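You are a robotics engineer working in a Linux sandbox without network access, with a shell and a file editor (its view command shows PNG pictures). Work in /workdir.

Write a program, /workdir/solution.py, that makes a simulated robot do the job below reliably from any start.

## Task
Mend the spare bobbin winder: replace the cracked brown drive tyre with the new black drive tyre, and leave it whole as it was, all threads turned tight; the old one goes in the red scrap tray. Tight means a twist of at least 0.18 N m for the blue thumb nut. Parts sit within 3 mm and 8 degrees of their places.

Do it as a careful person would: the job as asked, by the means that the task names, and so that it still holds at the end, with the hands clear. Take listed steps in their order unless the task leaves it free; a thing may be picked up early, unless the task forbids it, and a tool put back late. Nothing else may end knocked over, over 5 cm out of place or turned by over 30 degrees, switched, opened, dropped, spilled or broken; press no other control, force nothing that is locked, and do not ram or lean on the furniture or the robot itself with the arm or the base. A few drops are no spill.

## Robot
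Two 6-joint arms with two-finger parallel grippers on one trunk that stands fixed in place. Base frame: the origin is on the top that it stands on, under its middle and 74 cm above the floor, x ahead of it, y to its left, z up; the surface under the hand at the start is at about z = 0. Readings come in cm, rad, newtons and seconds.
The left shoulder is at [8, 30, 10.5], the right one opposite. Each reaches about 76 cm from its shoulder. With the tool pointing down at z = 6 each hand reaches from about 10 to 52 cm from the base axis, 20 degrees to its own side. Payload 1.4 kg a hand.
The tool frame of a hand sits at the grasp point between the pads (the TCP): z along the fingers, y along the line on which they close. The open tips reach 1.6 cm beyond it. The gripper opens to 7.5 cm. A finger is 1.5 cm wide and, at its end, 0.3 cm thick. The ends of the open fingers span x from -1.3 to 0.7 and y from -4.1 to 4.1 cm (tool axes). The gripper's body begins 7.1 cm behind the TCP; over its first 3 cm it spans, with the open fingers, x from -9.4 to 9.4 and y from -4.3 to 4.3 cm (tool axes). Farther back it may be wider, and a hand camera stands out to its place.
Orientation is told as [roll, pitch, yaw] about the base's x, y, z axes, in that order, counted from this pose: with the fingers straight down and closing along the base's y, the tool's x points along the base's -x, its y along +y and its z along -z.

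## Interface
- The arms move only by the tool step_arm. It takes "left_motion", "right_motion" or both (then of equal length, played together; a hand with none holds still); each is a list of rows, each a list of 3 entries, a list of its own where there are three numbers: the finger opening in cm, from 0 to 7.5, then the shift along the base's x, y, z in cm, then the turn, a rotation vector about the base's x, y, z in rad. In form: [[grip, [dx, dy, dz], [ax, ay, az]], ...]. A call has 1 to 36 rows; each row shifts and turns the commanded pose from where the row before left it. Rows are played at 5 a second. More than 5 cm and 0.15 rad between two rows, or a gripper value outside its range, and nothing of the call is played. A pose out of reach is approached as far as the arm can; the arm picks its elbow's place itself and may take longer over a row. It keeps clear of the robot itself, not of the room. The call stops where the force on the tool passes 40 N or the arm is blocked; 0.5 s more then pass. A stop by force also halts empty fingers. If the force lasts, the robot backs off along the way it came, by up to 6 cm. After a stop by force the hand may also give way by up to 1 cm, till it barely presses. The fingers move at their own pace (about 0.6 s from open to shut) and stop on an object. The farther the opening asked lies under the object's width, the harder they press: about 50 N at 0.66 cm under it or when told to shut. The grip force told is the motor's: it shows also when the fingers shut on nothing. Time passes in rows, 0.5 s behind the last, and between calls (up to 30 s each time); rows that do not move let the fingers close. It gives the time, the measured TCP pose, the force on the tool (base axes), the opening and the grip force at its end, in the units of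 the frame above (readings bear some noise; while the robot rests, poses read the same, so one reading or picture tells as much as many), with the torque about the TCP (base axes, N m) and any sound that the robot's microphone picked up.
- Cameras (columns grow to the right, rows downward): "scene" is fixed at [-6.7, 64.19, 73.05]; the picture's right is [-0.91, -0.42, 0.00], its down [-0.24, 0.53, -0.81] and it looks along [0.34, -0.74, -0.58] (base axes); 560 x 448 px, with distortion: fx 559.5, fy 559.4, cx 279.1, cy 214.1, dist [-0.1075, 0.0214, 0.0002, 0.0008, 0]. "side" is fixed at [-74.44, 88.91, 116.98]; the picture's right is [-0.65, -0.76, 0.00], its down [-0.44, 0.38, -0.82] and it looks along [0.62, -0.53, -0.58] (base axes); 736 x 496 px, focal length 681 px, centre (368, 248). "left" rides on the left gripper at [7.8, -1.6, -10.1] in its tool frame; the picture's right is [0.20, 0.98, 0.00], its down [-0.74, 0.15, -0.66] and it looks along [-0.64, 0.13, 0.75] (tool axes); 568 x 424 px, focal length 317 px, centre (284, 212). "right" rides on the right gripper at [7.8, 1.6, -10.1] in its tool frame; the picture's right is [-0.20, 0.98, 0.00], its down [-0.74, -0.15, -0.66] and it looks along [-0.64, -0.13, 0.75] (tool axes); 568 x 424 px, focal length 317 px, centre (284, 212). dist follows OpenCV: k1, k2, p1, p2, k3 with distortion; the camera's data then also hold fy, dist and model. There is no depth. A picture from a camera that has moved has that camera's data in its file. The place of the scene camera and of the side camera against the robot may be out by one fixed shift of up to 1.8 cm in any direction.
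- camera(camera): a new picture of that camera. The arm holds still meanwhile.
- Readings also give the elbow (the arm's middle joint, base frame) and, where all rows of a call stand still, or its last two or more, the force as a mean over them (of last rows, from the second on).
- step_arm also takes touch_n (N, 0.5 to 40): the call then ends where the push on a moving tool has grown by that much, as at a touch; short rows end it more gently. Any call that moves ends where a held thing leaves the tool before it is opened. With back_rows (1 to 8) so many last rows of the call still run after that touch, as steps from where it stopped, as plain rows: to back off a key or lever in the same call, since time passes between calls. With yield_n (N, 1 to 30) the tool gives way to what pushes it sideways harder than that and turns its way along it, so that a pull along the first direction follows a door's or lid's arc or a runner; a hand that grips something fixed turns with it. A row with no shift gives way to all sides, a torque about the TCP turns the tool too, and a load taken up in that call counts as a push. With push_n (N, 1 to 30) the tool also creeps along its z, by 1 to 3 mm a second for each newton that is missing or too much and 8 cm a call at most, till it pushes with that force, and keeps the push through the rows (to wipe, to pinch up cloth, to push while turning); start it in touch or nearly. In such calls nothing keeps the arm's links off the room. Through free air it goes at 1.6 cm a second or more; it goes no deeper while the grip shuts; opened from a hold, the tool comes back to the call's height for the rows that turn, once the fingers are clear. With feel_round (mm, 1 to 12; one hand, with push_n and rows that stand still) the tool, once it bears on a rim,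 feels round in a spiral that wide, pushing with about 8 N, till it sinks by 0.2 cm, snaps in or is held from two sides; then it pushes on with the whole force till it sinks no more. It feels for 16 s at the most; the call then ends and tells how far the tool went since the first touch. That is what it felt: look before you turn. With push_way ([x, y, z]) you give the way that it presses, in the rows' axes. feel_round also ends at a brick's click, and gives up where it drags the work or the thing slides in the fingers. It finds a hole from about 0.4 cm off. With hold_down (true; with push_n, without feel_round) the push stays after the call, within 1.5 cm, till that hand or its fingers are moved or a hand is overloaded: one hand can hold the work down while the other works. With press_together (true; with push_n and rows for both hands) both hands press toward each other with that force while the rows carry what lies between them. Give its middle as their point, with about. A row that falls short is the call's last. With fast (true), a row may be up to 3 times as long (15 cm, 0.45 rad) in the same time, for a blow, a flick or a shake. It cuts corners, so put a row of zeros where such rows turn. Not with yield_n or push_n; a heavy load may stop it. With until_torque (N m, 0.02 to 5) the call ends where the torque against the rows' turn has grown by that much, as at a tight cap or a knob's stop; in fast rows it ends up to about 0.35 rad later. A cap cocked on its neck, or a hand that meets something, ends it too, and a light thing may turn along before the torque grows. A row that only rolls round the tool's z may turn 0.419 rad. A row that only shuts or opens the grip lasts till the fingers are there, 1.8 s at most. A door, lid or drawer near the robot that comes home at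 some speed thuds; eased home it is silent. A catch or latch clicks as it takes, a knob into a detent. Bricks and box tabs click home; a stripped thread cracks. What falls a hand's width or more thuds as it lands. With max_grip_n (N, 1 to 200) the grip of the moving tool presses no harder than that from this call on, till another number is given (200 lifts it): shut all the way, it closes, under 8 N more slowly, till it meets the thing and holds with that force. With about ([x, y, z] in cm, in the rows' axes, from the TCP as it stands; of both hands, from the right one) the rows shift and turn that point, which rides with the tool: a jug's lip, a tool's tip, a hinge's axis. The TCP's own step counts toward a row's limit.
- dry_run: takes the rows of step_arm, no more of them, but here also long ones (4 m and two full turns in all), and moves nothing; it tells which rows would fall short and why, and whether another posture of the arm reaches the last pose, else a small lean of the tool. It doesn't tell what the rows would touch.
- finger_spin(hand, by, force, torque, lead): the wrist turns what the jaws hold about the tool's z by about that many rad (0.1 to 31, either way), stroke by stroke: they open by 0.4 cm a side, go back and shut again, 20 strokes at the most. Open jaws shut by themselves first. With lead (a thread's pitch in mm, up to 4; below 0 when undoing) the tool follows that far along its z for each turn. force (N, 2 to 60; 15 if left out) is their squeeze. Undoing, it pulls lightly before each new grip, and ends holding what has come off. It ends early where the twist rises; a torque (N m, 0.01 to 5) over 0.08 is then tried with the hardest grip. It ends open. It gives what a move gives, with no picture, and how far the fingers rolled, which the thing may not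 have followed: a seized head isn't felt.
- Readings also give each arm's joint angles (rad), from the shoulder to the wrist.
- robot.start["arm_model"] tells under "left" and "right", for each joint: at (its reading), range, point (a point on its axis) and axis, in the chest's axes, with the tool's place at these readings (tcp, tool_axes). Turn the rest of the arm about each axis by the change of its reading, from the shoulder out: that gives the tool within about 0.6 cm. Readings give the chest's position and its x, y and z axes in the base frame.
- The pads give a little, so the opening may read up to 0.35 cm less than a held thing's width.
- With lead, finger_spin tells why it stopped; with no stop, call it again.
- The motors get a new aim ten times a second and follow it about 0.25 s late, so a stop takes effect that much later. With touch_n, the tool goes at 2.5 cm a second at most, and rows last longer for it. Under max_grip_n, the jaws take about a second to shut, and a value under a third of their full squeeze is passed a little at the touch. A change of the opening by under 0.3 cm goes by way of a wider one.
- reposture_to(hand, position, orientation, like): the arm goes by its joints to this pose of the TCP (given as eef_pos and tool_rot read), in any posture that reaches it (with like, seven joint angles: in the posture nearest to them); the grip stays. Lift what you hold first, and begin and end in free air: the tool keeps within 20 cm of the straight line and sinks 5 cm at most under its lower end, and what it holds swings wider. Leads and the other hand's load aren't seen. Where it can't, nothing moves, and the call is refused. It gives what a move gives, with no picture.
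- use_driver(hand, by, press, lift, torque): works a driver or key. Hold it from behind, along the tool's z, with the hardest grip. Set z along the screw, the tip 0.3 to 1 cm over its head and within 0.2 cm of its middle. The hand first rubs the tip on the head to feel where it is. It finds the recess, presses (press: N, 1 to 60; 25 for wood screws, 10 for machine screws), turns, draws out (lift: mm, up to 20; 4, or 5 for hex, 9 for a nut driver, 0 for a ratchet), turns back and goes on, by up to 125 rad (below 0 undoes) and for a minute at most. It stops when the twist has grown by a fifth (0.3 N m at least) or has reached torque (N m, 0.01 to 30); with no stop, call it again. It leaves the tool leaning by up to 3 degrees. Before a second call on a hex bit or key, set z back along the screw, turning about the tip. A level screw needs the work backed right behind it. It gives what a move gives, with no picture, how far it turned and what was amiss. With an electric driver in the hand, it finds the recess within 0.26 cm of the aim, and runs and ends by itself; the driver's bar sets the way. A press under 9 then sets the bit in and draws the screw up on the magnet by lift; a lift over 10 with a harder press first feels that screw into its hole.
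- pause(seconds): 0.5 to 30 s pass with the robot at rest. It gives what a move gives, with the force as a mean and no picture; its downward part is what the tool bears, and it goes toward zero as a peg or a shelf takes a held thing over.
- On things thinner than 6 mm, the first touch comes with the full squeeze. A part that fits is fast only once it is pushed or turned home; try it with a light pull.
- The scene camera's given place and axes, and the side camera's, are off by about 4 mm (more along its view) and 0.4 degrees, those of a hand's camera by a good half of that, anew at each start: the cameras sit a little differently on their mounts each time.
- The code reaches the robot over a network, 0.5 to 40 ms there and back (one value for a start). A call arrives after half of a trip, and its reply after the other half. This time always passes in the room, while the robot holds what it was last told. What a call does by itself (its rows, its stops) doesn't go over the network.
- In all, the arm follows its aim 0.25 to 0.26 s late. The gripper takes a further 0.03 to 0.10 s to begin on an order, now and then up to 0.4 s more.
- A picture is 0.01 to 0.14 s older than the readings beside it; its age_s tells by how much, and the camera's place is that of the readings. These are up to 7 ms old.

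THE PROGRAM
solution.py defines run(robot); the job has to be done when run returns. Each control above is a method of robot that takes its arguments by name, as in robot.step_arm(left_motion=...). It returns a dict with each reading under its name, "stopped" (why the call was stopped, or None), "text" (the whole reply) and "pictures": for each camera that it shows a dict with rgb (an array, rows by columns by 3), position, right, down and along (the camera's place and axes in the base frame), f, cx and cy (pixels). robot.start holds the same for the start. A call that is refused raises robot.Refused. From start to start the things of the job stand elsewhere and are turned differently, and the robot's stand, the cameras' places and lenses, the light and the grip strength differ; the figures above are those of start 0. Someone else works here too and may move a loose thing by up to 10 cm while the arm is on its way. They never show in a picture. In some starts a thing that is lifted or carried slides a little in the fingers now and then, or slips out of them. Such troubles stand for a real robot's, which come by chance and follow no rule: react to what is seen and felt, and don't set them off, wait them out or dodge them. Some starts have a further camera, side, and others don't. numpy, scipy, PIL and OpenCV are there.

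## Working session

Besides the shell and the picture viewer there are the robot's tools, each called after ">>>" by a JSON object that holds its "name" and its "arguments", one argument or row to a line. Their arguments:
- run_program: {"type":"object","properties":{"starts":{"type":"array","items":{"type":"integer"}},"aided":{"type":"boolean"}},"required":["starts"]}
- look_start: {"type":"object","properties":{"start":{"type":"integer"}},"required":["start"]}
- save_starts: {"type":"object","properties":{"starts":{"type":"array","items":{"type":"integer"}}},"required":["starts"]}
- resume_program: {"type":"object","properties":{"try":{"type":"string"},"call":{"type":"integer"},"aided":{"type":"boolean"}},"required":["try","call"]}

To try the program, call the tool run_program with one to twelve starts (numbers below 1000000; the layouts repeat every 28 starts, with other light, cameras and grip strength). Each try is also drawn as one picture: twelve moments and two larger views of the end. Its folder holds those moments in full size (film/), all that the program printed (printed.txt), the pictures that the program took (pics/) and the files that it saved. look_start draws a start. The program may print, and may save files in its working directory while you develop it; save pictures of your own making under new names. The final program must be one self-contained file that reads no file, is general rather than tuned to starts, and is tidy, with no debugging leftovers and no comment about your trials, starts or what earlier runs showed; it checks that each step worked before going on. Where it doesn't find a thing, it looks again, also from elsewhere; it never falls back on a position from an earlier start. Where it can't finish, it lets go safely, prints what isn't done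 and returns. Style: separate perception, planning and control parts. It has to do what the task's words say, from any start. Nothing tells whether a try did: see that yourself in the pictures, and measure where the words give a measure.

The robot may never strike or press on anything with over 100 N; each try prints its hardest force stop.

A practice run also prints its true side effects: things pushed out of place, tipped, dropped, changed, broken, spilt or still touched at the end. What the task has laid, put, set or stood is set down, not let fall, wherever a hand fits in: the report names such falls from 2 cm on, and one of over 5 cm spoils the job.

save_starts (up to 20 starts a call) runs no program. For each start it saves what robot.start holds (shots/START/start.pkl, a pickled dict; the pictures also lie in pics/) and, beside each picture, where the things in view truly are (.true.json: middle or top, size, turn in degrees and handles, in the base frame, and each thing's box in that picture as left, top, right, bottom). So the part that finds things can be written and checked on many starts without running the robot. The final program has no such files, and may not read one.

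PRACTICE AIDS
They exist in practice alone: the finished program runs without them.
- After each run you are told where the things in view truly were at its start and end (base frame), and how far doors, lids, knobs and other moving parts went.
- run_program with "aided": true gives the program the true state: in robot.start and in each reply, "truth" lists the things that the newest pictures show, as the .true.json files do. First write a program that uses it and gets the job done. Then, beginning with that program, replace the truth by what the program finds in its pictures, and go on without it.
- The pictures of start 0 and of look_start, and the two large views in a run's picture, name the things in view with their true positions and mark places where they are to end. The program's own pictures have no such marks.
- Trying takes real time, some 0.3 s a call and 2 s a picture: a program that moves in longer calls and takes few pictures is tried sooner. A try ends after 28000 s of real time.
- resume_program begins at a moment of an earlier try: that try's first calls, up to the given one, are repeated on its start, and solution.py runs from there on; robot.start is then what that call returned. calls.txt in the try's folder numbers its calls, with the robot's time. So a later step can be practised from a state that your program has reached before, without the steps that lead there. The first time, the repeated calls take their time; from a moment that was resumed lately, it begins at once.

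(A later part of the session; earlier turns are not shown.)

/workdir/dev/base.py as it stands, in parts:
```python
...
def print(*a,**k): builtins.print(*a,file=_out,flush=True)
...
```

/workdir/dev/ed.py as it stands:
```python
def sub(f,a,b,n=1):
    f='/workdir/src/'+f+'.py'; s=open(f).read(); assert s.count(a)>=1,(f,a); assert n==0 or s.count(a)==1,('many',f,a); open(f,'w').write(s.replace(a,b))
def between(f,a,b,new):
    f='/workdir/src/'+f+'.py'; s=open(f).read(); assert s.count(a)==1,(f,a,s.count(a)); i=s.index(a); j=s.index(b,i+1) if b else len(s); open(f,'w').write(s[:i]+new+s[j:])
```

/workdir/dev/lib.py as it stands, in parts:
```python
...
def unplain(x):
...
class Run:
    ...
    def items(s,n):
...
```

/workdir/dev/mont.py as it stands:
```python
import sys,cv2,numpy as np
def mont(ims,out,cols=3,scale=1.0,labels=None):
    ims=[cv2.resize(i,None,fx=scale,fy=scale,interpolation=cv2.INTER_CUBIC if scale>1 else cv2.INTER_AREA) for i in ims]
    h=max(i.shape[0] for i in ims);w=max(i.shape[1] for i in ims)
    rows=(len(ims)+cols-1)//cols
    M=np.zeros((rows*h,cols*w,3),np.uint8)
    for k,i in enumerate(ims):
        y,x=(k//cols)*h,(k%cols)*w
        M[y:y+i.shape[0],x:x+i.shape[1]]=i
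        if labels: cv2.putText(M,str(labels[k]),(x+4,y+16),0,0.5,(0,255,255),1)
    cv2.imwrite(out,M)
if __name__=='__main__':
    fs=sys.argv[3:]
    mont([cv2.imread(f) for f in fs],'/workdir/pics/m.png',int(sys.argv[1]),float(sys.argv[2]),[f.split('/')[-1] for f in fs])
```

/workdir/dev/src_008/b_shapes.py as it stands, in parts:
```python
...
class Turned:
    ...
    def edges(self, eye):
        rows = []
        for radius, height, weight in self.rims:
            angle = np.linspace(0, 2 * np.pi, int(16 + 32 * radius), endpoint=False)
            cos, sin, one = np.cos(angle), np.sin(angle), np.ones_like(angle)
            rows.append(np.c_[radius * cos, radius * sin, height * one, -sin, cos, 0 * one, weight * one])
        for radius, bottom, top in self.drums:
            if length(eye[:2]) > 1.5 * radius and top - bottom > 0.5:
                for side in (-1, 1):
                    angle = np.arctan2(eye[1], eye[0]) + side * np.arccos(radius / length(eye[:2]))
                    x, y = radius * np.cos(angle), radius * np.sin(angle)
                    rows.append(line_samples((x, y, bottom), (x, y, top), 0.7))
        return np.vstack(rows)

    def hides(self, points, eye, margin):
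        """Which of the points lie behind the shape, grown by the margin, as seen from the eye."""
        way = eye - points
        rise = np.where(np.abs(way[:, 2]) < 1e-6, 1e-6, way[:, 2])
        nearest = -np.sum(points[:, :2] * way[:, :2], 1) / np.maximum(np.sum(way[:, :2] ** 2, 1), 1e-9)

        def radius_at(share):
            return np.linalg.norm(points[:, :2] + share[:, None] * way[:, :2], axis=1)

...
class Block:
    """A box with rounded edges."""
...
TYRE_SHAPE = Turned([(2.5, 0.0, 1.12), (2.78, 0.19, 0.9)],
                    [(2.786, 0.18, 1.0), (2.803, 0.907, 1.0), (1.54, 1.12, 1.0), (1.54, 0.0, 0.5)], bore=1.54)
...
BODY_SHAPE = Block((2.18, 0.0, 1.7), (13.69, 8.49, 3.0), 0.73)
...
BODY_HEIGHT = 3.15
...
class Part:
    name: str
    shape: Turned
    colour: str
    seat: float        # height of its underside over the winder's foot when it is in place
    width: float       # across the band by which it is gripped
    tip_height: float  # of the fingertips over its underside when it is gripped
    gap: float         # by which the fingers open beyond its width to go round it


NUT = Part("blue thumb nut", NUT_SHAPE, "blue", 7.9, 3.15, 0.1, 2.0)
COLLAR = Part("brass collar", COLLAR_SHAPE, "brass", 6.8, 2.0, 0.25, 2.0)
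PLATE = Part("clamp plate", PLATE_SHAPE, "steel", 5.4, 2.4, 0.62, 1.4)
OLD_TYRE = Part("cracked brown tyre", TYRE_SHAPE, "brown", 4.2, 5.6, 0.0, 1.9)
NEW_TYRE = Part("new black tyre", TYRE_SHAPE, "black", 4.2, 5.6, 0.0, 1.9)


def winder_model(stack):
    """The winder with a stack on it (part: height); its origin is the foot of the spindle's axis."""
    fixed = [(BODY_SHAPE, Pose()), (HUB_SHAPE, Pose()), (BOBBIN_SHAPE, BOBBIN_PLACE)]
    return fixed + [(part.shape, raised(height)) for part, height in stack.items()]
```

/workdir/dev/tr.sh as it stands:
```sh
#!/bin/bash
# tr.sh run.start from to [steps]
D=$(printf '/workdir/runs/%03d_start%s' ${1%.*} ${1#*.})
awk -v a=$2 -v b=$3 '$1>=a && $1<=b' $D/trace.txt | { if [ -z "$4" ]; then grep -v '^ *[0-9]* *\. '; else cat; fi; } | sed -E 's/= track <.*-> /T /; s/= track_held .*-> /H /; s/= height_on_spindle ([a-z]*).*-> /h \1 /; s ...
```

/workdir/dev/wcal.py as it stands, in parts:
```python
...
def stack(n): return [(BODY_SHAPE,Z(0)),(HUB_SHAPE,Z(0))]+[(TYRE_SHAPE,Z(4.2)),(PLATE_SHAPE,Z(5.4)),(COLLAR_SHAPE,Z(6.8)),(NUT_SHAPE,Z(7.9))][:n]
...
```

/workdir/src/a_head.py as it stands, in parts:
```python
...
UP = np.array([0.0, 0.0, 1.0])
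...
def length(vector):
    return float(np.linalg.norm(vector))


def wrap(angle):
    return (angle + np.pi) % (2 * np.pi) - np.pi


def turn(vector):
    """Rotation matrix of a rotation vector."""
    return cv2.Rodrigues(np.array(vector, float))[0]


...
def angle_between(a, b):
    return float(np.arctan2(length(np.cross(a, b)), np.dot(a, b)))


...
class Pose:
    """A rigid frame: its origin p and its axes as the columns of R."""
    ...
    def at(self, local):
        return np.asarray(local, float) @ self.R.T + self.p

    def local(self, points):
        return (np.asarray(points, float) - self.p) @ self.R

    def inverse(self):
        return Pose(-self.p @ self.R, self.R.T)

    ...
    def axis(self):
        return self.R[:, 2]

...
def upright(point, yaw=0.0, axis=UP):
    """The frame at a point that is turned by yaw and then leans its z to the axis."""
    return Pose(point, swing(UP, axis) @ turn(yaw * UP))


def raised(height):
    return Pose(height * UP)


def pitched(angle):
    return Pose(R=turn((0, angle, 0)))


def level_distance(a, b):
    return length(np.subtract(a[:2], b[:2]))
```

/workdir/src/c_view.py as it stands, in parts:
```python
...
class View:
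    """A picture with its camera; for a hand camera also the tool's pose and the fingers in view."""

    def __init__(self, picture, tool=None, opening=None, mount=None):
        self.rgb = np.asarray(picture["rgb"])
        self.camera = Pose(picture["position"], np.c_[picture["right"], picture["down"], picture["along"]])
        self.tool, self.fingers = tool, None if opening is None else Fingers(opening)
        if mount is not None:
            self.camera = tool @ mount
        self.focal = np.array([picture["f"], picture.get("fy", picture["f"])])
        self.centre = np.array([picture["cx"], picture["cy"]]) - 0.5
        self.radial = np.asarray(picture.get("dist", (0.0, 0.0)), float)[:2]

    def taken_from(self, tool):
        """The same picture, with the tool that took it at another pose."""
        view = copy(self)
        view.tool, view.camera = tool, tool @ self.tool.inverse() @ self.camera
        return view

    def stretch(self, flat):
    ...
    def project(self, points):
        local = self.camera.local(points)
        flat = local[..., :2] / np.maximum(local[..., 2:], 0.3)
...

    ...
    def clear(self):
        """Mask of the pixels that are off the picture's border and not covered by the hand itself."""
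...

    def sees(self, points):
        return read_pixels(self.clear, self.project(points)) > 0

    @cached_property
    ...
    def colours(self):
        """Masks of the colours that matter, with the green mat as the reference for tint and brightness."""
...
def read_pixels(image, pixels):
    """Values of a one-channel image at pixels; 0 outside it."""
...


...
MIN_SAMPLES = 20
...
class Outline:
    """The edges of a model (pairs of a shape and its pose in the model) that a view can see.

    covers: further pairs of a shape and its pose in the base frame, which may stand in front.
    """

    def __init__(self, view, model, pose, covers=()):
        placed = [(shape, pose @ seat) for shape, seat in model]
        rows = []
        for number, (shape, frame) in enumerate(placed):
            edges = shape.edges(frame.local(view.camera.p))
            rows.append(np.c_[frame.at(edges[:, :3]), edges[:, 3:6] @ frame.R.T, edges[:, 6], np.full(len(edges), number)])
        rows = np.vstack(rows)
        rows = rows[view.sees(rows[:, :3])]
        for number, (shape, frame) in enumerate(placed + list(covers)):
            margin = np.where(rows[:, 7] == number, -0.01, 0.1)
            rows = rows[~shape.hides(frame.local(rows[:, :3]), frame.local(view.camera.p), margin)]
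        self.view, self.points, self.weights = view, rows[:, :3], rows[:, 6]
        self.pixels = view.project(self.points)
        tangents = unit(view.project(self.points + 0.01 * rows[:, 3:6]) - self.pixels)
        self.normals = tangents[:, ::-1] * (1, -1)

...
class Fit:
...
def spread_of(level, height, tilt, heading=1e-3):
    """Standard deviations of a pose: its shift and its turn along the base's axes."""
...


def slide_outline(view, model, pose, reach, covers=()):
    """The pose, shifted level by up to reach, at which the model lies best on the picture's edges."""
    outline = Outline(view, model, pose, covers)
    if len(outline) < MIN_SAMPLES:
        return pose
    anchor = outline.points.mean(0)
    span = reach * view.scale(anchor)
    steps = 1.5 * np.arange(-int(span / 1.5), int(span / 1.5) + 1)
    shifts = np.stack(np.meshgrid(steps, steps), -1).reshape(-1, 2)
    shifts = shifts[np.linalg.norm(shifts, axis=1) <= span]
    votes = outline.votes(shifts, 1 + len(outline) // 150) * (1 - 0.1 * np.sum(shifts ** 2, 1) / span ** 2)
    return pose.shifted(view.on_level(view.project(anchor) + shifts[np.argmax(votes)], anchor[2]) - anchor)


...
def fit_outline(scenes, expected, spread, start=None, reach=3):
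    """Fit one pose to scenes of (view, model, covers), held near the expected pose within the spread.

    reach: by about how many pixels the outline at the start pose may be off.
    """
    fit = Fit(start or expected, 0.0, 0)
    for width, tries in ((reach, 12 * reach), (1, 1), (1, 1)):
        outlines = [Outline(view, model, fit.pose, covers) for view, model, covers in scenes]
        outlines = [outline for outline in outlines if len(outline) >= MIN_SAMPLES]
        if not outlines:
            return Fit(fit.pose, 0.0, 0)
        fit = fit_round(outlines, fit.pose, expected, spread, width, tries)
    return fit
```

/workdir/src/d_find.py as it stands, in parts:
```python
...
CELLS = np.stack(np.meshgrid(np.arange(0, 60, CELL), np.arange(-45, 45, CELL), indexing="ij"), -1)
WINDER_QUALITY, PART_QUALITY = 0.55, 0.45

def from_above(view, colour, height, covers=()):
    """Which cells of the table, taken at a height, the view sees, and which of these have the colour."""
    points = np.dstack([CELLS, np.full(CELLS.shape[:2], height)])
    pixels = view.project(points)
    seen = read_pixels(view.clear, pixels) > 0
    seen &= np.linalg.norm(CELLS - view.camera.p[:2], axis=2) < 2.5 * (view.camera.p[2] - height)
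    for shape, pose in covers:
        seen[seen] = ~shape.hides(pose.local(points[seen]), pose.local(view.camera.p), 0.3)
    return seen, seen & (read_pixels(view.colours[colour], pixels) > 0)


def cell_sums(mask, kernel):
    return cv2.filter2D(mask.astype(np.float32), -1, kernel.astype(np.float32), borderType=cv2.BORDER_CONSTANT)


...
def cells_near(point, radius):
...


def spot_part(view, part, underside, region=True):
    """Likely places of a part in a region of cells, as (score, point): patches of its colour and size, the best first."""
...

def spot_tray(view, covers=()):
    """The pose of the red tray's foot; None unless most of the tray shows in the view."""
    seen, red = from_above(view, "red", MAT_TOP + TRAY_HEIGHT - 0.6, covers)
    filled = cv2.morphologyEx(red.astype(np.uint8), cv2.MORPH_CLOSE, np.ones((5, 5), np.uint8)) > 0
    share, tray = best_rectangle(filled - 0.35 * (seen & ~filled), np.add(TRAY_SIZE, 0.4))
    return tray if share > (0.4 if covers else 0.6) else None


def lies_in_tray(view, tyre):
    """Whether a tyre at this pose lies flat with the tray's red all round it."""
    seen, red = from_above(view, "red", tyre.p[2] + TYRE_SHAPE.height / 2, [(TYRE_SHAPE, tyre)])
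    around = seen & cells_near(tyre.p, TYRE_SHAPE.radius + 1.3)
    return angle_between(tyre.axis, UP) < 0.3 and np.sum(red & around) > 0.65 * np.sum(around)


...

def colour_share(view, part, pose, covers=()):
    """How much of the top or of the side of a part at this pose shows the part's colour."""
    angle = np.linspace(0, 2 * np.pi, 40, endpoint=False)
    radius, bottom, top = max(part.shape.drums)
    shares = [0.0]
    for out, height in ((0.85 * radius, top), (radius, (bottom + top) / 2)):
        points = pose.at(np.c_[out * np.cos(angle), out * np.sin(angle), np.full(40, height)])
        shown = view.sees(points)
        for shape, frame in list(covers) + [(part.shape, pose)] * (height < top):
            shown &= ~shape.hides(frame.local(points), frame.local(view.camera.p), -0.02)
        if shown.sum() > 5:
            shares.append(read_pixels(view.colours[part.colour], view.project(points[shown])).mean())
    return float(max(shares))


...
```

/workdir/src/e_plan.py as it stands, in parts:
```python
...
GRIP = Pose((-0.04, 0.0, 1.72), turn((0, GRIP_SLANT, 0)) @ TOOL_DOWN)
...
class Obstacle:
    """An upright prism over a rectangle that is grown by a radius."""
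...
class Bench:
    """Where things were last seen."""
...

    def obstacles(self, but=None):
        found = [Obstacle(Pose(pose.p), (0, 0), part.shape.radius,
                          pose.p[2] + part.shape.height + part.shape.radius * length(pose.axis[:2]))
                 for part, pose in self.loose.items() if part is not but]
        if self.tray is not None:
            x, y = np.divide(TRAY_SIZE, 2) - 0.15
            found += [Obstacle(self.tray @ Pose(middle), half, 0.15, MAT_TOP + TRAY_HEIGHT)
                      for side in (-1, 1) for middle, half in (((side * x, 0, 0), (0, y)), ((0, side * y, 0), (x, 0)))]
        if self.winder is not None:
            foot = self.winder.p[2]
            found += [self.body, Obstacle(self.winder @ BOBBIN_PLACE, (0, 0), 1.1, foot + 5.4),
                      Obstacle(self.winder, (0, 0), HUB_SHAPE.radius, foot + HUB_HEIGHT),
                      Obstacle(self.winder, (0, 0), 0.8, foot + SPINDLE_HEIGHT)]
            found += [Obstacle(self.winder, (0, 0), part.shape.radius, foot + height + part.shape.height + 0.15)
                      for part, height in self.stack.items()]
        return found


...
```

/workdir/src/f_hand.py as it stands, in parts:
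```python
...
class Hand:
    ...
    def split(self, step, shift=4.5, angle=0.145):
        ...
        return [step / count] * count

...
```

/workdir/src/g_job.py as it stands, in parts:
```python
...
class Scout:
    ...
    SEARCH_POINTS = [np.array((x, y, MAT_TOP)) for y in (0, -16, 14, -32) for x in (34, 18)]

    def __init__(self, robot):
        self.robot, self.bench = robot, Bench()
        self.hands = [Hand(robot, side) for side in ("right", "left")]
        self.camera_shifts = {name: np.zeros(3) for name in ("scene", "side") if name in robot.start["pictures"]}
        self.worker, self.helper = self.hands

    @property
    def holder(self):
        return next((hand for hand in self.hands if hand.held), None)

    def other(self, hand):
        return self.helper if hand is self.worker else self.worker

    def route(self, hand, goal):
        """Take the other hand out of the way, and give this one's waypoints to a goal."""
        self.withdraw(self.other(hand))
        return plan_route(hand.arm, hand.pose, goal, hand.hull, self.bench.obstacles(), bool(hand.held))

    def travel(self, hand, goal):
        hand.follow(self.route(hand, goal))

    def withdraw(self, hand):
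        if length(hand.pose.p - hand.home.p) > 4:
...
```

```bash
cd /workdir && dev/tr.sh 13.112 192 202 s | grep -v "acquire_w\|> travel" | cut -c1-170; dev/tr.sh 13.117 345 362 s | grep  "acquire_p\| T <\|spot_part\|SETB" | cut -c1-170;  dev/tr.sh 13.119 165 176 s | grep  "acquire_p\| T <\|spot_part\|SETB" | cut -c1-170; for s in 118 125; do grep "acquire_part nut" runs/013_start$s/trace.txt | tr -s ' ' | head -5; done; sed -n 1,40p dev/lib.py
```

```text
 192 . R 8r g7.5 d[1.20,5.63,4.31] r[-.00,.01,.12] -> [33.32,-6.38,15.94] [.01,-.24,.71] F[-3, -2, -1] T[.03,-.02,-.03] w7.49/0 
 193 = spot_winder -> ([33.32,-9.66,1.20],[33.88,-5.34,1.20])
 193 < sight_winder True
 193 > hover .72
 194 . R 3r g7.5 d[-.06,.35,-.93] r[.01,-.03,.00] -> [33.22,-5.81,14.54] [-.00,-.24,.72] F[2, 1, 2] T[-.05,.06,.04] w7.49/0 
 194 > measure plate
 195 T <33.74,-5.58,1.25 y-1.70 a-.003,-.001>q.87n455
 195 h plate (5.70,.00)
 195 ! SETBACK in measure: the clamp plate isn't on the spindle
 195 > lay_aside plate
 195 > fetch plate R
 195 > find_part plate
 195 > look_at [32.23,-11.42,1.20] 13.00
 196 . R 9r g7.5 d[-4.56,-8.35,1.42] r[.00,-.00,-.12] -> [28.51,-13.91,16.27] [-.01,-.25,.62] F[1, 1, 1] T[-.02,.04,-.01] w7.49/0 
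 197 = spot_part plate 4.35 -> ()
 197 = spot_part plate 1.20 -> ((.67,[34.50,-9.30,1.20]),(.52,[54.90,-2.40,1.20]),(.45,[54.90,-8.10,1.20]))
 197 > look_at [34.50,-9.30,1.20] 9.00
 198 . R 8r g7.5 d[4.85,2.98,-3.92] r[.00,.00,.42] -> [33.44,-11.03,12.36] [-.01,-.25,1.03] F[1, 0, 0] T[-.02,.03,.00] w7.49/0 
 199 = spot_part plate 1.20 -> ((.67,[33.30,-8.70,1.20]))
 199 = acquire_part plate [34.50,-9.30,1.20] 5.00 -> <32.96,-8.24,.50 y.00 a.039,.045>
 199 > feasible R
 199 > sight_winder L [33.70,-5.59,1.20]
 199 > look_at [33.70,-5.59,7.20] 7.00 L
 200 . R 16r g7.5 d[6.36,-18.64,.23] r[-.13,.26,-1.03] -> [39.63,-29.51,12.67] [.01,-.01,-.00] F[-1, 0, -1] T[.06,-.01,.04] w7.49/0 
 201 . L 27r g7.5 d[-6.89,-34.57,3.64] r[-.11,-.27,-.91] -> [33.02,-4.75,15.89] [-.00,-.26,-.90] F[-1, 2, -2] T[-.08,-.04,-.01] w7.45/0 
 202 = spot_winder -> ([33.32,-13.26,1.20],[33.88,-8.94,1.20])
 202 < sight_winder True
 202 > pick_up L plate
 202 > hover_over L plate
 202 > feasible L
 202 ! SETBACK in hover_over: the left hand can't get at the clamp plate
 202 > recover plate
 202 > find_winder 
 202 > sight_winder R [33.70,-5.59,1.20]
 202 > look_at [33.70,-5.59,7.20] 7.00 R
 346 T <27.95,11.26,1.22 y-1.46 a-.001,-.000>q.81n539
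 346 ! SETBACK in measure: the blue thumb nut isn't on the spindle
 348 = spot_part nut 4.35 -> ()
 348 = spot_part nut 1.20 -> ((.99,[41.40,13.50,1.20]))
 350 = spot_part nut 1.20 -> ((1.00,[41.10,13.20,1.20]))
 350 = acquire_part nut [41.40,13.50,1.20] 5.00 -> <40.41,12.97,2.11 y.03 a.395,.386>
 354 = spot_part nut 2.11 -> ((.68,[40.50,13.20,2.11]))
 354 = acquire_part nut [40.41,12.97,2.11] 12.00 -> None
 354 ! SETBACK in hover_over: the blue thumb nut isn't where it was
 358 T <27.97,11.30,1.18 y-1.46 a.002,.002>q.81n540
 358 ! SETBACK in measure: the blue thumb nut isn't on the spindle
 360 = spot_part nut 4.35 -> ()
 360 = spot_part nut 1.20 -> ((1.00,[41.10,13.20,1.20]))
 362 = spot_part nut 1.20 -> ((1.00,[41.10,13.20,1.20]))
 362 = acquire_part nut [41.10,13.20,1.20] 5.00 -> <40.40,13.08,2.17 y.05 a.397,.255>
 167 T <30.53,3.22,1.22 y-1.32>q.87n500
 167 ! SETBACK in measure: the clamp plate isn't on the spindle
 169 = spot_part plate 4.35 -> ()
 169 = spot_part plate 1.20 -> ((.74,[23.70,-14.10,1.20]),(.57,[32.70,1.20,1.20]),(.47,[33.60,-5.70,1.20]))
 172 = spot_part plate 1.20 -> ((.55,[23.70,-11.70,1.20]))
 172 = acquire_part plate [23.70,-14.10,1.20] 5.00 -> None
 175 = spot_part plate 1.20 -> ((.60,[33.00,1.20,1.20]))
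 175 = acquire_part plate [32.70,1.20,1.20] 5.00 -> <33.60,.55,-.40 y-.00 a.013,.004>
 155 = acquire_part nut [33.00,-12.60,1.20] 5.00 -> <32.21,-12.85,2.63 y0.02 a-0.228,-0.133>
 159 = acquire_part nut [32.21,-12.85,2.63] 12.00 -> <32.07,-12.96,2.64 y-0.02 a-0.600,-0.150>
 162 = acquire_part nut [32.07,-12.96,2.64] 12.00 -> <32.06,-13.28,1.80 y0.02 a-0.507,0.101>
 165 = acquire_part nut [32.06,-13.28,1.80] 12.00 -> None
 173 = acquire_part nut [33.00,-12.90,1.20] 5.00 -> <32.05,-12.93,2.71 y0.05 a-0.181,-0.192>
 125 = acquire_part nut [37.50,5.40,1.20] 5.00 -> <36.33,5.43,2.01 y-0.02 a0.473,0.082>
 129 = acquire_part nut [36.33,5.43,2.01] 12.00 -> <35.76,5.75,3.05 y-0.00 a0.437,0.011>
 147 = acquire_part nut [37.50,5.40,1.20] 5.00 -> <36.69,5.53,1.74 y-0.02 a0.459,0.097>
 151 = acquire_part nut [36.69,5.53,1.74] 12.00 -> None
 159 = acquire_part nut [37.50,5.40,1.20] 5.00 -> <35.94,5.86,2.80 y-0.00 a0.353,0.006>
import glob,pickle,sys,json,time
sys.path.insert(0,'/workdir/dev')
from mont import mont
exec(''.join(open(f).read() for f in sorted(glob.glob('/workdir/src/*.py'))))
np.set_printoptions(suppress=True,precision=2,linewidth=200)
def runlog(n): return pickle.load(open(glob.glob(f'/workdir/runs/{n}*')[0]+'/log.pkl','rb'))
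def toolpose(s,c): return Pose(s[c+'_eef_pos'],Rotation.from_euler('xyz',s[c+'_tool_rot']).as_matrix()@TOOL_DOWN)
def oldview(e,mount=Pose()):
    tag,c,r=e;s=r['state'];return View(r['pictures'][c],toolpose(s,c),s[c+'_gripper_width'],mount)
def draw(view,items,S=3,crop=None,gamma=0.8):
    im=(255*(view.rgb[:,:,::-1]/255)**gamma).astype(np.uint8)
    im=cv2.resize(im,None,fx=S,fy=S,interpolation=cv2.INTER_CUBIC)
    for k,(model,pose,covers) in enumerate(items):
        o=Outline(view,model,pose,covers)
        for u in o.pixels: cv2.circle(im,tuple(np.round(((u+.5)*S-.5)*16).astype(int).tolist()),12,[(0,0,255),(0,255,255),(255,0,255)][k%3],-1,cv2.LINE_AA,4)
    if crop: x0,y0,x1,y1=crop;im=im[int(y0*S):int(y1*S),int(x0*S):int(x1*S)]
    return im
def shot(s):
    d=pickle.load(open(f'/workdir/shots/{s}/start.pkl','rb'));th={}
    for f in glob.glob(f'/workdir/shots/{s}/pics/*.true.json'):
        for t in json.load(open(f))['things']: th[t['name']]=t
    return d,th
def unplain(x):
    if isinstance(x,tuple) and x and isinstance(x[0],str):
        if x[0]=='Pose': return Pose(x[1],x[2])
        if x[0]=='Fit': return Fit(unplain(x[1]),x[2],x[3])
        if x[0]=='Held': return Held(unplain(x[1]),unplain(x[2]),0)
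        if x[0]=='Name': return globals().get(x[1])
        if x[0]=='Dict': return {unplain(k):unplain(v) for k,v in x[1]}
    if isinstance(x,list): return [unplain(v) for v in x]
    return x
class Run:
    def __init__(s,n):
        a=str(n).split('.'); s.dir=glob.glob(f'/workdir/runs/{int(a[0]):03d}_'+('start'+a[1] if len(a)>1 else '*'))[0]; s.log=pickle.load(open(s.dir+'/log.pkl','rb'))
        calls=[int(l.split()[0]) for l in open(s.dir+'/calls.txt') if l.split()[-1]=='camera']
        files=[f for f in sorted(glob.glob(s.dir+'/pics/*.png'),key=lambda f:int(f.split('/')[-1].split('_')[0])) if '/000_' not in f]
        if len(calls)!=len(files): print('count mismatch',len(calls),len(files))
        s.files=dict(zip(calls,files))
    def events(s,kind=None,n=None): return [e for e in s.log if e['kind'] not in ('step','time') and (kind is None or e['kind']==kind) and (n is None or e['n']==n)]
    def image(s,n): return cv2.imread(s.files[n])
```

```bash
cd /workdir && cp -r src dev/src_013 && cat dev/ed.py && python - <<'E'
exec(open('dev/ed.py').read())
# ---- shapes
sub('b_shapes','''        return np.vstack(rows)

    def hides(self, points, eye, margin):
        return np.zeros(len(points), bool)


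class Fingers:''','''        return np.vstack(rows)

    def hides(self, points, eye, margin):
        half, way = self.half - self.rounding + margin, eye - points
        ends = np.stack([self.middle - half - points, self.middle + half - points]) / np.where(way == 0, 1e-6, way)
        first, last = np.clip(np.sort(ends, axis=0), 0, 1)
        return last.min(1) > first.max(1)


class Fingers:''')
sub('b_shapes','''    gap: float         # by which the fingers open beyond its width to go round it
''','''    gap: float         # by which the fingers open beyond its width to go round it

    @property
    def model(self):
        return [(self.shape, Pose())]

    @property
    def middle(self):
        return self.shape.height / 2 * UP

    def dip(self, axis, against=UP):
        """How far its rim dips, and rises on the other side, when its axis leans against a direction."""
        return self.shape.radius * length(np.cross(axis, against))
''')
# ---- view
sub('c_view','''    """A picture with its camera; for a hand camera also the tool's pose and the fingers in view."""
''','''    """A picture with its camera; for a hand camera also the tool's pose and the fingers in view.

    covers: pairs of a shape and its pose, for the things that may stand in front of what is looked for.
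    """
''')
sub('c_view','''        if mount is not None:
            self.camera = tool @ mount
''','''        if mount is not None:
            self.camera = tool @ mount
        self.covers = []
''')
sub('c_view','''        view = copy(self)
        view.tool, view.camera = tool, tool @ self.tool.inverse() @ self.camera
        return view
''','''        view, move = copy(self), tool @ self.tool.inverse()
        view.tool, view.camera = tool, move @ self.camera
        view.covers = [(shape, move @ pose) for shape, pose in self.covers]
        return view

    def past(self, covers):
        """The same picture, looking past further things."""
        view = copy(self)
        view.covers = self.covers + covers
        return view
''')
sub('c_view','''    def sees(self, points):
        return read_pixels(self.clear, self.project(points)) > 0
''','''    def sees(self, points, margin=0.1):
        seen = read_pixels(self.clear, self.project(points)) > 0
        for shape, pose in self.covers:
            seen[seen] = ~shape.hides(pose.local(points[seen]), pose.local(self.camera.p), margin)
        return seen
''')
sub('c_view','''that a view can see.

    covers: further pairs of a shape and its pose in the base frame, which may stand in front.
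    """

    def __init__(self, view, model, pose, covers=()):''','''that a view can see."""

    def __init__(self, view, model, pose):''')
sub('c_view','enumerate(placed + list(covers))','enumerate(placed)')
sub('c_view','def slide_outline(view, model, pose, reach, covers=()):','def slide_outline(view, model, pose, reach):')
sub('c_view','outline = Outline(view, model, pose, covers)','outline = Outline(view, model, pose)')
sub('c_view','Fit one pose to scenes of (view, model, covers),','Fit one pose to pairs of a view and a model,')
sub('c_view','[Outline(view, model, fit.pose, covers) for view, model, covers in scenes]','[Outline(view, model, fit.pose) for view, model in scenes]')
# ---- find
between('d_find','def from_above','def cell_sums','''def from_above(view, colour, height):
    """Which cells of the table, taken at a height, the view sees, and which of these have the colour."""
    points = np.dstack([CELLS, np.full(CELLS.shape[:2], height)])
    seen = view.sees(points, 0.3) & cells_near(view.camera.p, 2.5 * (view.camera.p[2] - height))
    return seen, seen & (read_pixels(view.colours[colour], view.project(points)) > 0)


''')
sub('d_find','def spot_tray(view, covers=()):','def spot_tray(view):')
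sub('d_find','TRAY_HEIGHT - 0.6, covers)','TRAY_HEIGHT - 0.6)')
sub('d_find','(0.4 if covers else 0.6)','(0.4 if view.covers else 0.6)')
sub('d_find','from_above(view, "red", tyre.p[2] + TYRE_SHAPE.height / 2, [(TYRE_SHAPE, tyre)])','from_above(view.past([(TYRE_SHAPE, tyre)]), "red", tyre.p[2] + TYRE_SHAPE.height / 2)')
s=open('src/d_find.py').read(); s=s[:s.index('def colour_share')]+'''def colour_share(view, part, pose):
    """How much of the top or of the side of a part at this pose shows the part's colour."""
    angle = np.linspace(0, 2 * np.pi, 40, endpoint=False)
    radius, bottom, top = max(part.shape.drums)
    shares = [0.0]
    for out, height in ((0.85 * radius, top), (radius, (bottom + top) / 2)):
        ring = np.c_[out * np.cos(angle), out * np.sin(angle), np.full(40, height)]
        if height < top:
            ring = ring[~part.shape.hides(ring, pose.local(view.camera.p), -0.02)]
        points = pose.at(ring)[view.sees(pose.at(ring))]
        if len(points) > 5:
            shares.append(read_pixels(view.colours[part.colour], view.project(points)).mean())
    return float(max(shares))


def track(view, model, expected, spread, enough):
    """Fit a model near its expected pose, and in a wider field if that fit isn't good enough."""
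    fit = fit_outline([(view, model)], expected, spread)
    if fit.quality < enough:
        wider = fit_outline([(view, model)], slide_outline(view, model, expected, 1.5), 2 * spread, reach=5)
        fit = wider if wider.quality > fit.quality + 0.02 else fit
    return fit


def fit_any_lean(view, part, point, reach):
    """Fit a part within reach of a point: lying flat, or else leaning or standing on its edge."""
    def fit_leaning(axis, tilt):
        guess = slide_outline(view, part.model, upright(point + part.middle, 0, axis) @ Pose(-part.middle), reach)
        return fit_outline([(view, part.model)], guess, spread_of(1.0, 0.6, tilt, tilt * length(axis[:2]) + 1e-3), reach=5)

    flat = fit_leaning(UP, 0.05)
    if flat.quality > 0.75:
        return flat
    axes = [turn(heading * UP) @ pitched(lean).axis
            for lean, count in ((0.38, 6), (np.pi / 2, 12)) for heading in np.arange(count) * 2 * np.pi / count]
    best = max((fit_leaning(axis, 0.2) for axis in axes), key=lambda fit: fit.quality * fit.samples ** 0.3)
    return best if best.quality > flat.quality + 0.04 else flat


def acquire_part(view, part, near, within):
    """Find a loose part in a close view, by its colour or else by its outline alone; None if it isn't there."""
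    guesses = [(point, 0.8, PART_QUALITY) for _, point in spot_part(view, part, near[2], cells_near(near, within))]
    for point, reach, enough in guesses + [(near, 2.5, 0.65)]:
        fit = fit_any_lean(view, part, point, reach)
        if fit.quality > enough and colour_share(view, part, fit.pose) > 0.5:
            return fit.pose
    return None


def acquire_winder(view, stack, foot):
    """Find the winder, whichever way it is turned, with its spindle standing about at foot."""
    corners = np.array([(x, y, BODY_HEIGHT) for x in np.linspace(-4, 8.4, 12) for y in np.linspace(-3.6, 3.6, 7)])

    def greyness(yaw):
        points = upright(foot, yaw).at(corners)
        pixels = view.project(points[view.sees(points)])
        return read_pixels(view.colours["grey"], pixels).sum() - 4.0 * read_pixels(view.colours["green"], pixels).sum()

    yaws = np.arange(0, 2 * np.pi, np.pi / 36)
    scores = np.array([greyness(yaw) for yaw in yaws])
    model, spread, fits = winder_model(stack), spread_of(1.0, 0.6, 0.07, 0.15), []
    for _ in range(4):
        yaw = yaws[np.argmax(scores)]
        scores[np.abs(wrap(yaws - yaw)) < 0.5] = -np.inf
        guess = slide_outline(view, model, upright(foot, yaw), 1.5)
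        rough = fit_outline([(view, model)], guess, spread, reach=8)
        fits.append(fit_outline([(view, model)], guess, spread, rough.pose, reach=5))
    best = max(fits, key=lambda fit: fit.quality * fit.samples ** 0.3)
    return best if best.samples > 150 else Fit(best.pose, 0.0, 0)


def track_held(view, held):
    """Fit a part between the fingers; gives its pose in the grip frame."""
    scenes = [(view.taken_from(GRIP.inverse()), held.part.model)]
    fit = fit_outline(scenes, held.pose, np.array([0.15, 0.04, 0.1, 0.02, 0.03, 1e-3]))
    if fit.quality < 0.65:
        wider = fit_outline(scenes, held.pose, np.array([0.5, 0.05, 0.4, 0.05, 0.3, 1e-3]), reach=10)
        fit = wider if wider.quality > fit.quality + 0.1 else fit
    return fit


def height_on_spindle(view, part, winder, lowest, highest):
    """The height, within a range, at which a part sits on the spindle, and the quality of that fit."""
    heights = np.arange(lowest, highest + 0.01, 0.05)
    outlines = [Outline(view, part.model, winder @ raised(height)) for height in heights]
    votes = [outline.votes(np.zeros((1, 2)))[0] if len(outline) >= MIN_SAMPLES else 0 for outline in outlines]
    guess = winder @ raised(heights[np.argmax(votes)])
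    fit = fit_outline([(view, part.model)], guess, spread_of(0.02, 0.2, 0.01), reach=2)
    return winder.local(fit.pose.p)[2], fit.quality * (colour_share(view, part, fit.pose) > 0.4)


'''
open('src/d_find.py','w').write(s)
sub('e_plan','''    def obstacles(self, but=None):
        found = [Obstacle(Pose(pose.p), (0, 0), part.shape.radius,
                          pose.p[2] + part.shape.height + part.shape.radius * length(pose.axis[:2]))
''','''    @property
    def covers(self):
        """The winder, as something that may hide a loose part."""
        model = winder_model(self.stack) + [(Block(BODY_SHAPE.middle, 2 * BODY_SHAPE.half, 0.3), Pose())]
        return [(shape, self.winder @ pose) for shape, pose in model]

    def obstacles(self, but=None):
        found = [Obstacle(Pose(pose.p), (0, 0), part.shape.radius, pose.at(2 * part.middle)[2] + part.dip(pose.axis))
''')
E
cat > dev/t_acq.py <<'E'
exec(open('/workdir/dev/lib.py').read())
# re-run acquire_part on logged pictures; compare with truth tilt and the logged result
KEY={NUT:'nut',COLLAR:'co',PLATE:'pl',OLD_TYRE:'old',NEW_TYRE:'new'}
_fal=fit_any_lean; last=[]
def fit_any_lean(*a): f=_fal(*a); last.append(f); return f
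bad=0;tot=0
for d in sorted(sum([glob.glob(f'/workdir/runs/{a}') for a in sys.argv[2:]],[])):
    nm=d.split('/')[-1]; r=Run(f"{int(nm[:3])}.{nm[9:]}"); b=Bench()
    for e in r.log:
        if e['kind'] in('track','acquire_winder'):
            res=unplain(e['result'])
            if res.quality>.6 and res.samples>200: b.winder=upright(np.r_[res.pose.p[:2],1.2],res.pose.yaw)
        if e['kind']!='acquire_part': continue
        part,near,within=unplain(e['args'])[:3]; old=unplain(e['result']); T=e['truth']; t=T[KEY[part]]
        odd=(t[2] or 0)%180>8 or t[0][2]>2.4 or old is None or level_distance(old.p,t[0])>2 or '126' in nm
        if sys.argv[1]=='odd' and not odd: continue
        b.stack={p:p.seat for p,k in KEY.items() if k in T and T[k][0][2]>5.9 and p is not part}
        v=r.view(e).past(b.covers); last.clear(); t0=time.time(); p=acquire_part(v,part,near,within); tot+=1
        tilt=p and np.degrees(angle_between(p.axis,UP))
        if odd or p is None or length(p.p-old.p)>.15 or abs(tilt-t[2]%180)>8:
            print(nm[:3],nm[9:],e['n'],KEY[part],'true',t[0],t[2],'old',old and old.p.round(1),'new',p and (p.at(part.middle).round(1),round(tilt),p.axis.round(1)),[(round(float(f.quality),2),f.samples) for f in last],f'{time.time()-t0:.1f}s')
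print(tot)
E
python dev/t_acq.py odd '013*' | sed 's/array//g; s/, /,/g' | tr -s ' '
```

```text
def sub(f,a,b,n=1):
    f='/workdir/src/'+f+'.py'; s=open(f).read(); assert s.count(a)>=1,(f,a); assert n==0 or s.count(a)==1,('many',f,a); open(f,'w').write(s.replace(a,b))
def between(f,a,b,new):
    f='/workdir/src/'+f+'.py'; s=open(f).read(); assert s.count(a)==1,(f,a,s.count(a)); i=s.index(a); j=s.index(b,i+1) if b else len(s); open(f,'w').write(s[:i]+new+s[j:])
013 112 30 new true [17.3,2.5,1.6] 23 old [16.9 0.9 1.6] new (([16.7, 1. , 2.1]),21,([-0.4, 0. , 0.9])) [(0.82,258)] 0.2s
013 112 199 pl true [31.9,-10.6,5.8] 19 old [33. -8.2 0.5] new None [(0.0,0)] 0.1s
013 114 30 new true [18.9,-15.5,1.8] 0 old None new None [(0.23,226)] 1.5s
013 114 208 new true [18.9,-15.5,1.8] 0 old [ 17.7 -17.2 1.8] new (([ 17.7,-17.2, 2.3]),1,([0.,0.,1.])) [(0.91,255)] 0.1s
013 114 221 new true [18.9,-15.5,1.8] 0 old [ 17.6 -17.2 2.1] new (([ 17.6,-17.2, 2.7]),1,([-0., 0., 1.])) [(0.9,252)] 0.1s
013 117 350 nut true [40.5,13.0,2.8] 90 old [40.4 13. 2.1] new (([40.7,13.2, 2.7]),93,([ 1. , 0.1,-0.1])) [(0.8,99)] 0.7s
013 117 354 nut true [40.5,13.0,2.8] 90 old None new (([40.5,13.1, 2.4]),96,([ 1. , 0.1,-0.1])) [(0.73,104)] 0.7s
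013 117 362 nut true [40.5,13.0,2.8] 90 old [40.4 13.1 2.2] new (([40.7,13.3, 2.8]),93,([ 1. , 0.1,-0. ])) [(0.83,98)] 0.7s
013 117 366 nut true [40.5,13.0,2.8] 90 old [40.4 12.6 3. ] new (([40.6,13.2, 2.6]),95,([ 1. , 0.1,-0.1])) [(0.78,101)] 0.8s
013 117 369 nut true [40.5,13.0,2.8] 90 old None new (([40.5,14.5, 3.4]),90,([-1. ,-0.1, 0. ])) [(0.73,109)] 0.8s
013 117 377 nut true [40.5,13.0,2.8] 90 old [40.3 13.1 2.2] new (([40.6,13.2, 2.7]),93,([ 1. , 0.1,-0.1])) [(0.83,98)] 0.7s
013 117 381 nut true [40.5,13.0,2.8] 90 old [40.4 12.7 2.4] new (([40.6,13.1, 2.7]),95,([ 1. , 0.1,-0.1])) [(0.77,102)] 0.8s
013 117 384 nut true [40.5,13.0,2.8] 90 old None new (([40.6,13.5, 2.2]),95,([ 1. , 0.2,-0.1])) [(0.7,105)] 0.8s
013 117 392 nut true [40.5,13.0,2.8] 90 old [40.3 13.1 2.2] new (([40.6,13.2, 2.7]),93,([ 1. , 0.1,-0.1])) [(0.83,98)] 0.8s
013 117 396 nut true [40.5,13.0,2.8] 90 old None new (([40.5,13.1, 2.6]),95,([ 1. , 0.1,-0.1])) [(0.78,101)] 0.7s
013 117 404 nut true [40.5,13.0,2.8] 90 old [40.3 13. 2.2] new (([40.6,13.2, 2.8]),93,([ 1. , 0.1,-0.1])) [(0.81,98)] 0.5s
013 117 408 nut true [40.5,13.0,2.8] 90 old None new (([40.7,13.2, 2.7]),84,([-1. ,-0.1, 0.1])) [(0.72,119)] 0.7s
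013 118 155 nut true [32.1,-12.0,2.8] 90 old [ 32.2 -12.8 2.6] new (([ 32.5,-12.7, 3. ]),90,([-0.9,-0.4,-0. ])) [(0.89,123)] 0.6s
013 118 159 nut true [32.1,-12.0,2.8] 90 old [ 32.1 -13. 2.6] new (([ 32.6,-12.7, 2.7]),91,([-0.9,-0.3,-0. ])) [(0.83,120)] 0.8s
013 118 162 nut true [32.1,-12.0,2.8] 90 old [ 32.1 -13.3 1.8] new (([ 32.6,-12.8, 2.8]),93,([-0.9,-0.3,-0. ])) [(0.79,112)] 0.8s
013 118 165 nut true [32.1,-12.0,2.8] 90 old None new (([ 33.1,-12.8, 3.1]),91,([-0.9,-0.3,-0. ])) [(0.89,118)] 1.1s
013 118 173 nut true [32.1,-12.0,2.8] 90 old [ 32.1 -12.9 2.7] new (([ 32.5,-12.9, 3. ]),90,([-0.9,-0.4,-0. ])) [(0.88,122)] 0.7s
013 118 177 nut true [32.1,-12.0,2.8] 90 old [ 31.3 -13.1 1.5] new (([ 32.4,-12.7, 2.5]),91,([-0.9,-0.3,-0. ])) [(0.85,121)] 0.6s
013 118 180 nut true [32.1,-12.0,2.8] 90 old [ 32.1 -12.7 2.6] new (([ 32.5,-12.7, 2.9]),91,([-0.9,-0.4,-0. ])) [(0.86,125)] 0.6s
013 118 183 nut true [32.1,-12.0,2.8] 90 old None new (([ 32. ,-12.9, 2.8]),96,([-0.9,-0.3,-0.1])) [(0.77,115)] 0.8s
013 118 191 nut true [32.1,-12.0,2.8] 90 old [ 32.1 -13. 2.6] new (([ 32.5,-12.9, 2.9]),91,([-0.9,-0.4,-0. ])) [(0.87,127)] 0.7s
013 118 195 nut true [32.1,-12.0,2.8] 90 old [ 31.6 -13. 1.3] new (([ 32.5,-12.7, 2.5]),91,([-0.9,-0.3,-0. ])) [(0.84,119)] 0.8s
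013 118 198 nut true [32.1,-12.0,2.8] 90 old [ 31.5 -12.6 1.3] new (([ 32.4,-12.6, 2.5]),90,([-0.9,-0.4,-0. ])) [(0.86,122)] 0.8s
013 118 201 nut true [32.1,-12.0,2.8] 90 old [ 31.9 -12.6 2.3] new (([ 32.2,-12.5, 2.5]),90,([-0.9,-0.4, 0. ])) [(0.86,125)] 0.8s
013 118 204 nut true [32.1,-12.0,2.8] 90 old None new (([ 32.1,-12.9, 2.6]),94,([-0.9,-0.3,-0.1])) [(0.78,115)] 0.8s
013 118 212 nut true [32.1,-12.0,2.8] 90 old [ 32.2 -13. 2.7] new (([ 32.5,-12.9, 3. ]),90,([-0.9,-0.3,-0. ])) [(0.87,122)] 0.8s
013 118 216 nut true [32.1,-12.0,2.8] 90 old [ 32. -13. 2.6] new (([ 32.4,-12.7, 2.7]),91,([-0.9,-0.4,-0. ])) [(0.85,120)] 0.8s
013 118 219 nut true [32.1,-12.0,2.8] 90 old [ 31.8 -13.3 1.8] new (([ 32.5,-12.8, 2.7]),93,([-0.9,-0.3,-0.1])) [(0.79,112)] 0.8s
013 118 222 nut true [32.1,-12.0,2.8] 90 old None new (([ 33.1,-12.8, 3.1]),91,([-0.9,-0.4,-0. ])) [(0.89,120)] 1.2s
013 118 230 nut true [32.1,-12.0,2.8] 90 old [ 32. -13. 2.6] new (([ 32.5,-12.9, 2.9]),91,([-0.9,-0.4,-0. ])) [(0.86,122)] 0.7s
013 118 234 nut true [32.1,-12.0,2.8] 90 old [ 32. -13. 2.4] new (([ 32.5,-12.7, 2.5]),91,([-0.9,-0.3,-0. ])) [(0.84,121)] 0.8s
013 118 237 nut true [32.1,-12.0,2.8] 90 old [ 31.9 -13.2 1.6] new (([ 32.4,-12.8, 2.7]),93,([-0.9,-0.4,-0.1])) [(0.77,113)] 0.7s
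013 118 240 nut true [32.1,-12.0,2.8] 90 old [ 33.2 -12.8 2.2] new (([ 33. ,-12.8, 2.9]),91,([-0.9,-0.3,-0. ])) [(0.88,119)] 0.7s
013 118 243 nut true [32.1,-12.0,2.8] 90 old [ 33.5 -13. 2.6] new (([ 32.8,-12.9, 2.9]),93,([-0.9,-0.3,-0. ])) [(0.79,111)] 0.7s
013 119 172 pl true [37.1,1.4,3.5] 73 old None new (([ 24.8,-11.4, 2.4]),87,([0.8,0.5,0. ])) [(0.44,181),(0.81,53)] 1.9s
013 119 175 pl true [37.1,1.4,3.5] 73 old [33.6 0.6 -0.4] new (([37.3, 0.3, 2.8]),74,([1. ,0. ,0.3])) [(0.87,76)] 0.6s
013 120 70 new true [14.2,-12.3,1.8] 0 old None new None [(0.2,199)] 1.9s
013 120 90 new true [14.2,-12.3,1.8] 0 old None new None [(0.12,231)] 2.1s
013 120 113 new true [14.2,-12.3,1.8] 0 old None new None [(0.12,209)] 1.8s
013 120 136 new true [14.2,-12.3,1.8] 0 old None new None [(0.19,204)] 1.7s
013 125 125 nut true [36.5,5.2,2.8] 90 old [36.3 5.4 2. ] new (([37.2, 5.3, 1.7]),98,([ 1. ,-0.1,-0.1])) [(0.71,64)] 0.6s
013 125 129 nut true [36.5,5.2,2.8] 90 old [35.8 5.8 3.1] new (([36.7, 5.4, 2.6]),99,([ 1. ,-0.1,-0.2])) [(0.6,74)] 0.6s
013 125 147 nut true [36.5,5.2,2.8] 90 old [36.7 5.5 1.7] new (([37.5, 5.4, 1.6]),96,([ 1. ,-0.1,-0.1])) [(0.69,67)] 0.6s
013 125 151 nut true [36.5,5.2,2.8] 90 old None new (([37. , 5.4, 2.2]),98,([ 1. ,-0.2,-0.1])) [(0.59,79)] 0.7s
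013 125 159 nut true [36.5,5.2,2.8] 90 old [35.9 5.9 2.8] new (([37.4, 5.4, 1.7]),97,([ 1. ,-0.1,-0.1])) [(0.69,66)] 0.7s
013 126 30 new true [11.7,5.7,1.6] 23 old [11.9 5.1 1.2] new (([11.7, 5.1, 1.7]),21,([-0.4,-0. , 0.9])) [(0.86,256)] 0.2s
013 126 206 old true [22.2,-6.6,1.8] 0 old [21.6 -4.5 1.7] new (([21.6,-4.6, 2.3]),4,([ 0. ,-0.1, 1. ])) [(0.88,255)] 0.2s
013 126 212 old true [22.2,-6.6,1.8] 0 old [22.9 -6.9 1.2] new (([22.9,-6.9, 1.8]),0,([-0., 0., 1.])) [(0.89,256)] 0.2s
013 126 215 old true [22.2,-9.9,1.8] 0 old [22.8 -9.8 1.2] new (([22.8,-9.8, 1.7]),0,([0.,0.,1.])) [(0.91,255)] 0.2s
013 126 218 old true [22.2,-11.0,1.8] 0 old [ 22.8 -11.4 1.2] new (([ 22.8,-11.4, 1.7]),0,([0.,0.,1.])) [(0.89,255)] 0.2s
013 126 221 old true [22.2,-11.0,1.8] 0 old [ 22.9 -11.5 1.1] new (([ 22.9,-11.5, 1.7]),0,([0.,0.,1.])) [(0.9,254)] 0.2s
013 126 244 old true [36.9,-14.9,2.2] 0 old [ 38. -15.9 1.4] new (([ 38. ,-15.9, 2. ]),1,([0.,0.,1.])) [(0.89,255)] 0.1s
013 126 249 new true [11.6,5.7,1.6] 23 old [11.4 4.9 1.2] new (([11.2, 4.9, 1.7]),22,([-0.4,-0. , 0.9])) [(0.82,217)] 1.1s
013 126 273 new true [21.8,-9.8,1.8] 0 old [ 21.9 -10.4 1.6] new (([ 21.9,-10.4, 2.2]),0,([-0., 0., 1.])) [(0.89,255)] 0.2s
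013 126 310 pl true [34.6,3.3,1.9] 0 old [34.8 3.3 1. ] new (([34.8, 3.3, 1.6]),1,([-0.,-0., 1.])) [(0.87,181)] 0.1s
013 126 356 co true [39.4,8.2,1.8] 0 old [39.7 8. 0.8] new (([39.7, 8. , 1.3]),0,([-0., 0., 1.])) [(0.92,110)] 0.1s
013 126 379 co true [29.9,6.4,1.8] 0 old [30.3 6.1 0.8] new (([30.2, 6.1, 1.4]),1,([0.,0.,1.])) [(0.9,84)] 0.1s
013 126 383 co true [29.9,6.4,1.8] 0 old [30.1 6.6 0.8] new (([30.1, 6.5, 1.4]),2,([-0.,-0., 1.])) [(0.94,54)] 0.1s
013 126 393 co true [29.9,6.4,1.8] 0 old [30.3 6.1 0.8] new (([30.2, 6.1, 1.4]),1,([0.,0.,1.])) [(0.81,95)] 0.1s
013 126 397 co true [29.9,6.4,1.8] 0 old [30.2 6.5 0.8] new (([30.1, 6.5, 1.4]),0,([ 0.,-0., 1.])) [(0.82,64)] 0.1s
013 126 407 co true [29.9,6.4,1.8] 0 old [30.3 6.1 0.9] new (([30.2, 6.1, 1.5]),0,([0.,0.,1.])) [(0.84,91)] 0.1s
013 126 411 co true [29.9,6.4,1.8] 0 old [30.1 6.5 0.9] new (([30.1, 6.5, 1.4]),1,([-0.,-0., 1.])) [(0.87,59)] 0.1s
013 126 421 co true [29.9,6.4,1.8] 0 old [30.2 6.1 0.9] new (([30.3, 6.1, 1.4]),0,([0.,0.,1.])) [(0.89,87)] 0.1s
013 126 425 co true [29.9,6.4,1.8] 0 old [30.1 6.6 0.8] new (([30. , 6.5, 1.5]),1,([-0.,-0., 1.])) [(0.94,54)] 0.1s
013 126 435 co true [29.9,6.4,1.8] 0 old [30.2 6.1 0.9] new (([30.3, 6.1, 1.3]),1,([0.,0.,1.])) [(0.83,96)] 0.1s
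013 126 439 co true [29.9,6.4,1.8] 0 old [30.2 6.5 0.9] new (([30.3, 6.5, 1.2]),0,([-0.,-0., 1.])) [(0.84,62)] 0.1s
013 130 277 old true [38.4,-4.4,4.5] 11 old [37.8 -4.3 3.8] new (([37.9,-4.4, 4.4]),15,([ 0.2,-0.2, 1. ])) [(0.9,255)] 0.9s
013 130 282 old true [38.4,-4.4,4.5] 11 old [37.7 -5.1 4.3] new (([37.8,-5.1, 4.9]),11,([ 0.2,-0.1, 1. ])) [(0.89,224)] 0.1s
013 132 31 new true [18.9,12.9,1.5] 20 old [19. 12.9 0.9] new (([18.8,12.9, 1.4]),19,([-0.3,-0. , 0.9])) [(0.87,256)] 0.1s
013 132 150 co true [35.9,6.7,5.0] 0 old [36.2 6.5 4.2] new (([38.2, 5.6, 1.8]),92,([ 1. ,-0.1,-0. ])) [(0.85,27)] 0.3s
013 132 154 co true [35.9,6.7,5.0] 0 old [36.3 7. 4.3] new (([36.3, 7. , 4.8]),1,([-0.,-0., 1.])) [(0.91,101)] 0.1s
013 132 295 old true [26.3,-4.7,4.0] 0 old None new None [(0.27,128)] 1.1s
013 132 299 old true [26.3,-4.7,4.0] 0 old [26.1 -1.8 4.5] new (([26.1,-1.9, 5. ]),6,([-0.1,-0.1, 1. ])) [(0.9,256)] 0.8s
013 132 304 old true [26.3,-4.7,4.0] 0 old [26.3 -4.7 3.8] new (([26.3,-4.7, 4.3]),1,([0.,0.,1.])) [(0.95,255)] 0.1s
013 132 307 old true [26.3,-4.7,4.0] 0 old [26.2 -4.7 3.8] new (([26.2,-4.7, 4.3]),1,([0.,0.,1.])) [(0.93,255)] 0.1s
013 132 331 new true [18.9,12.9,1.5] 20 old [19.2 12.8 1.1] new (([19. ,12.8, 1.6]),19,([-0.3, 0. , 0.9])) [(0.87,256)] 0.1s
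81
```

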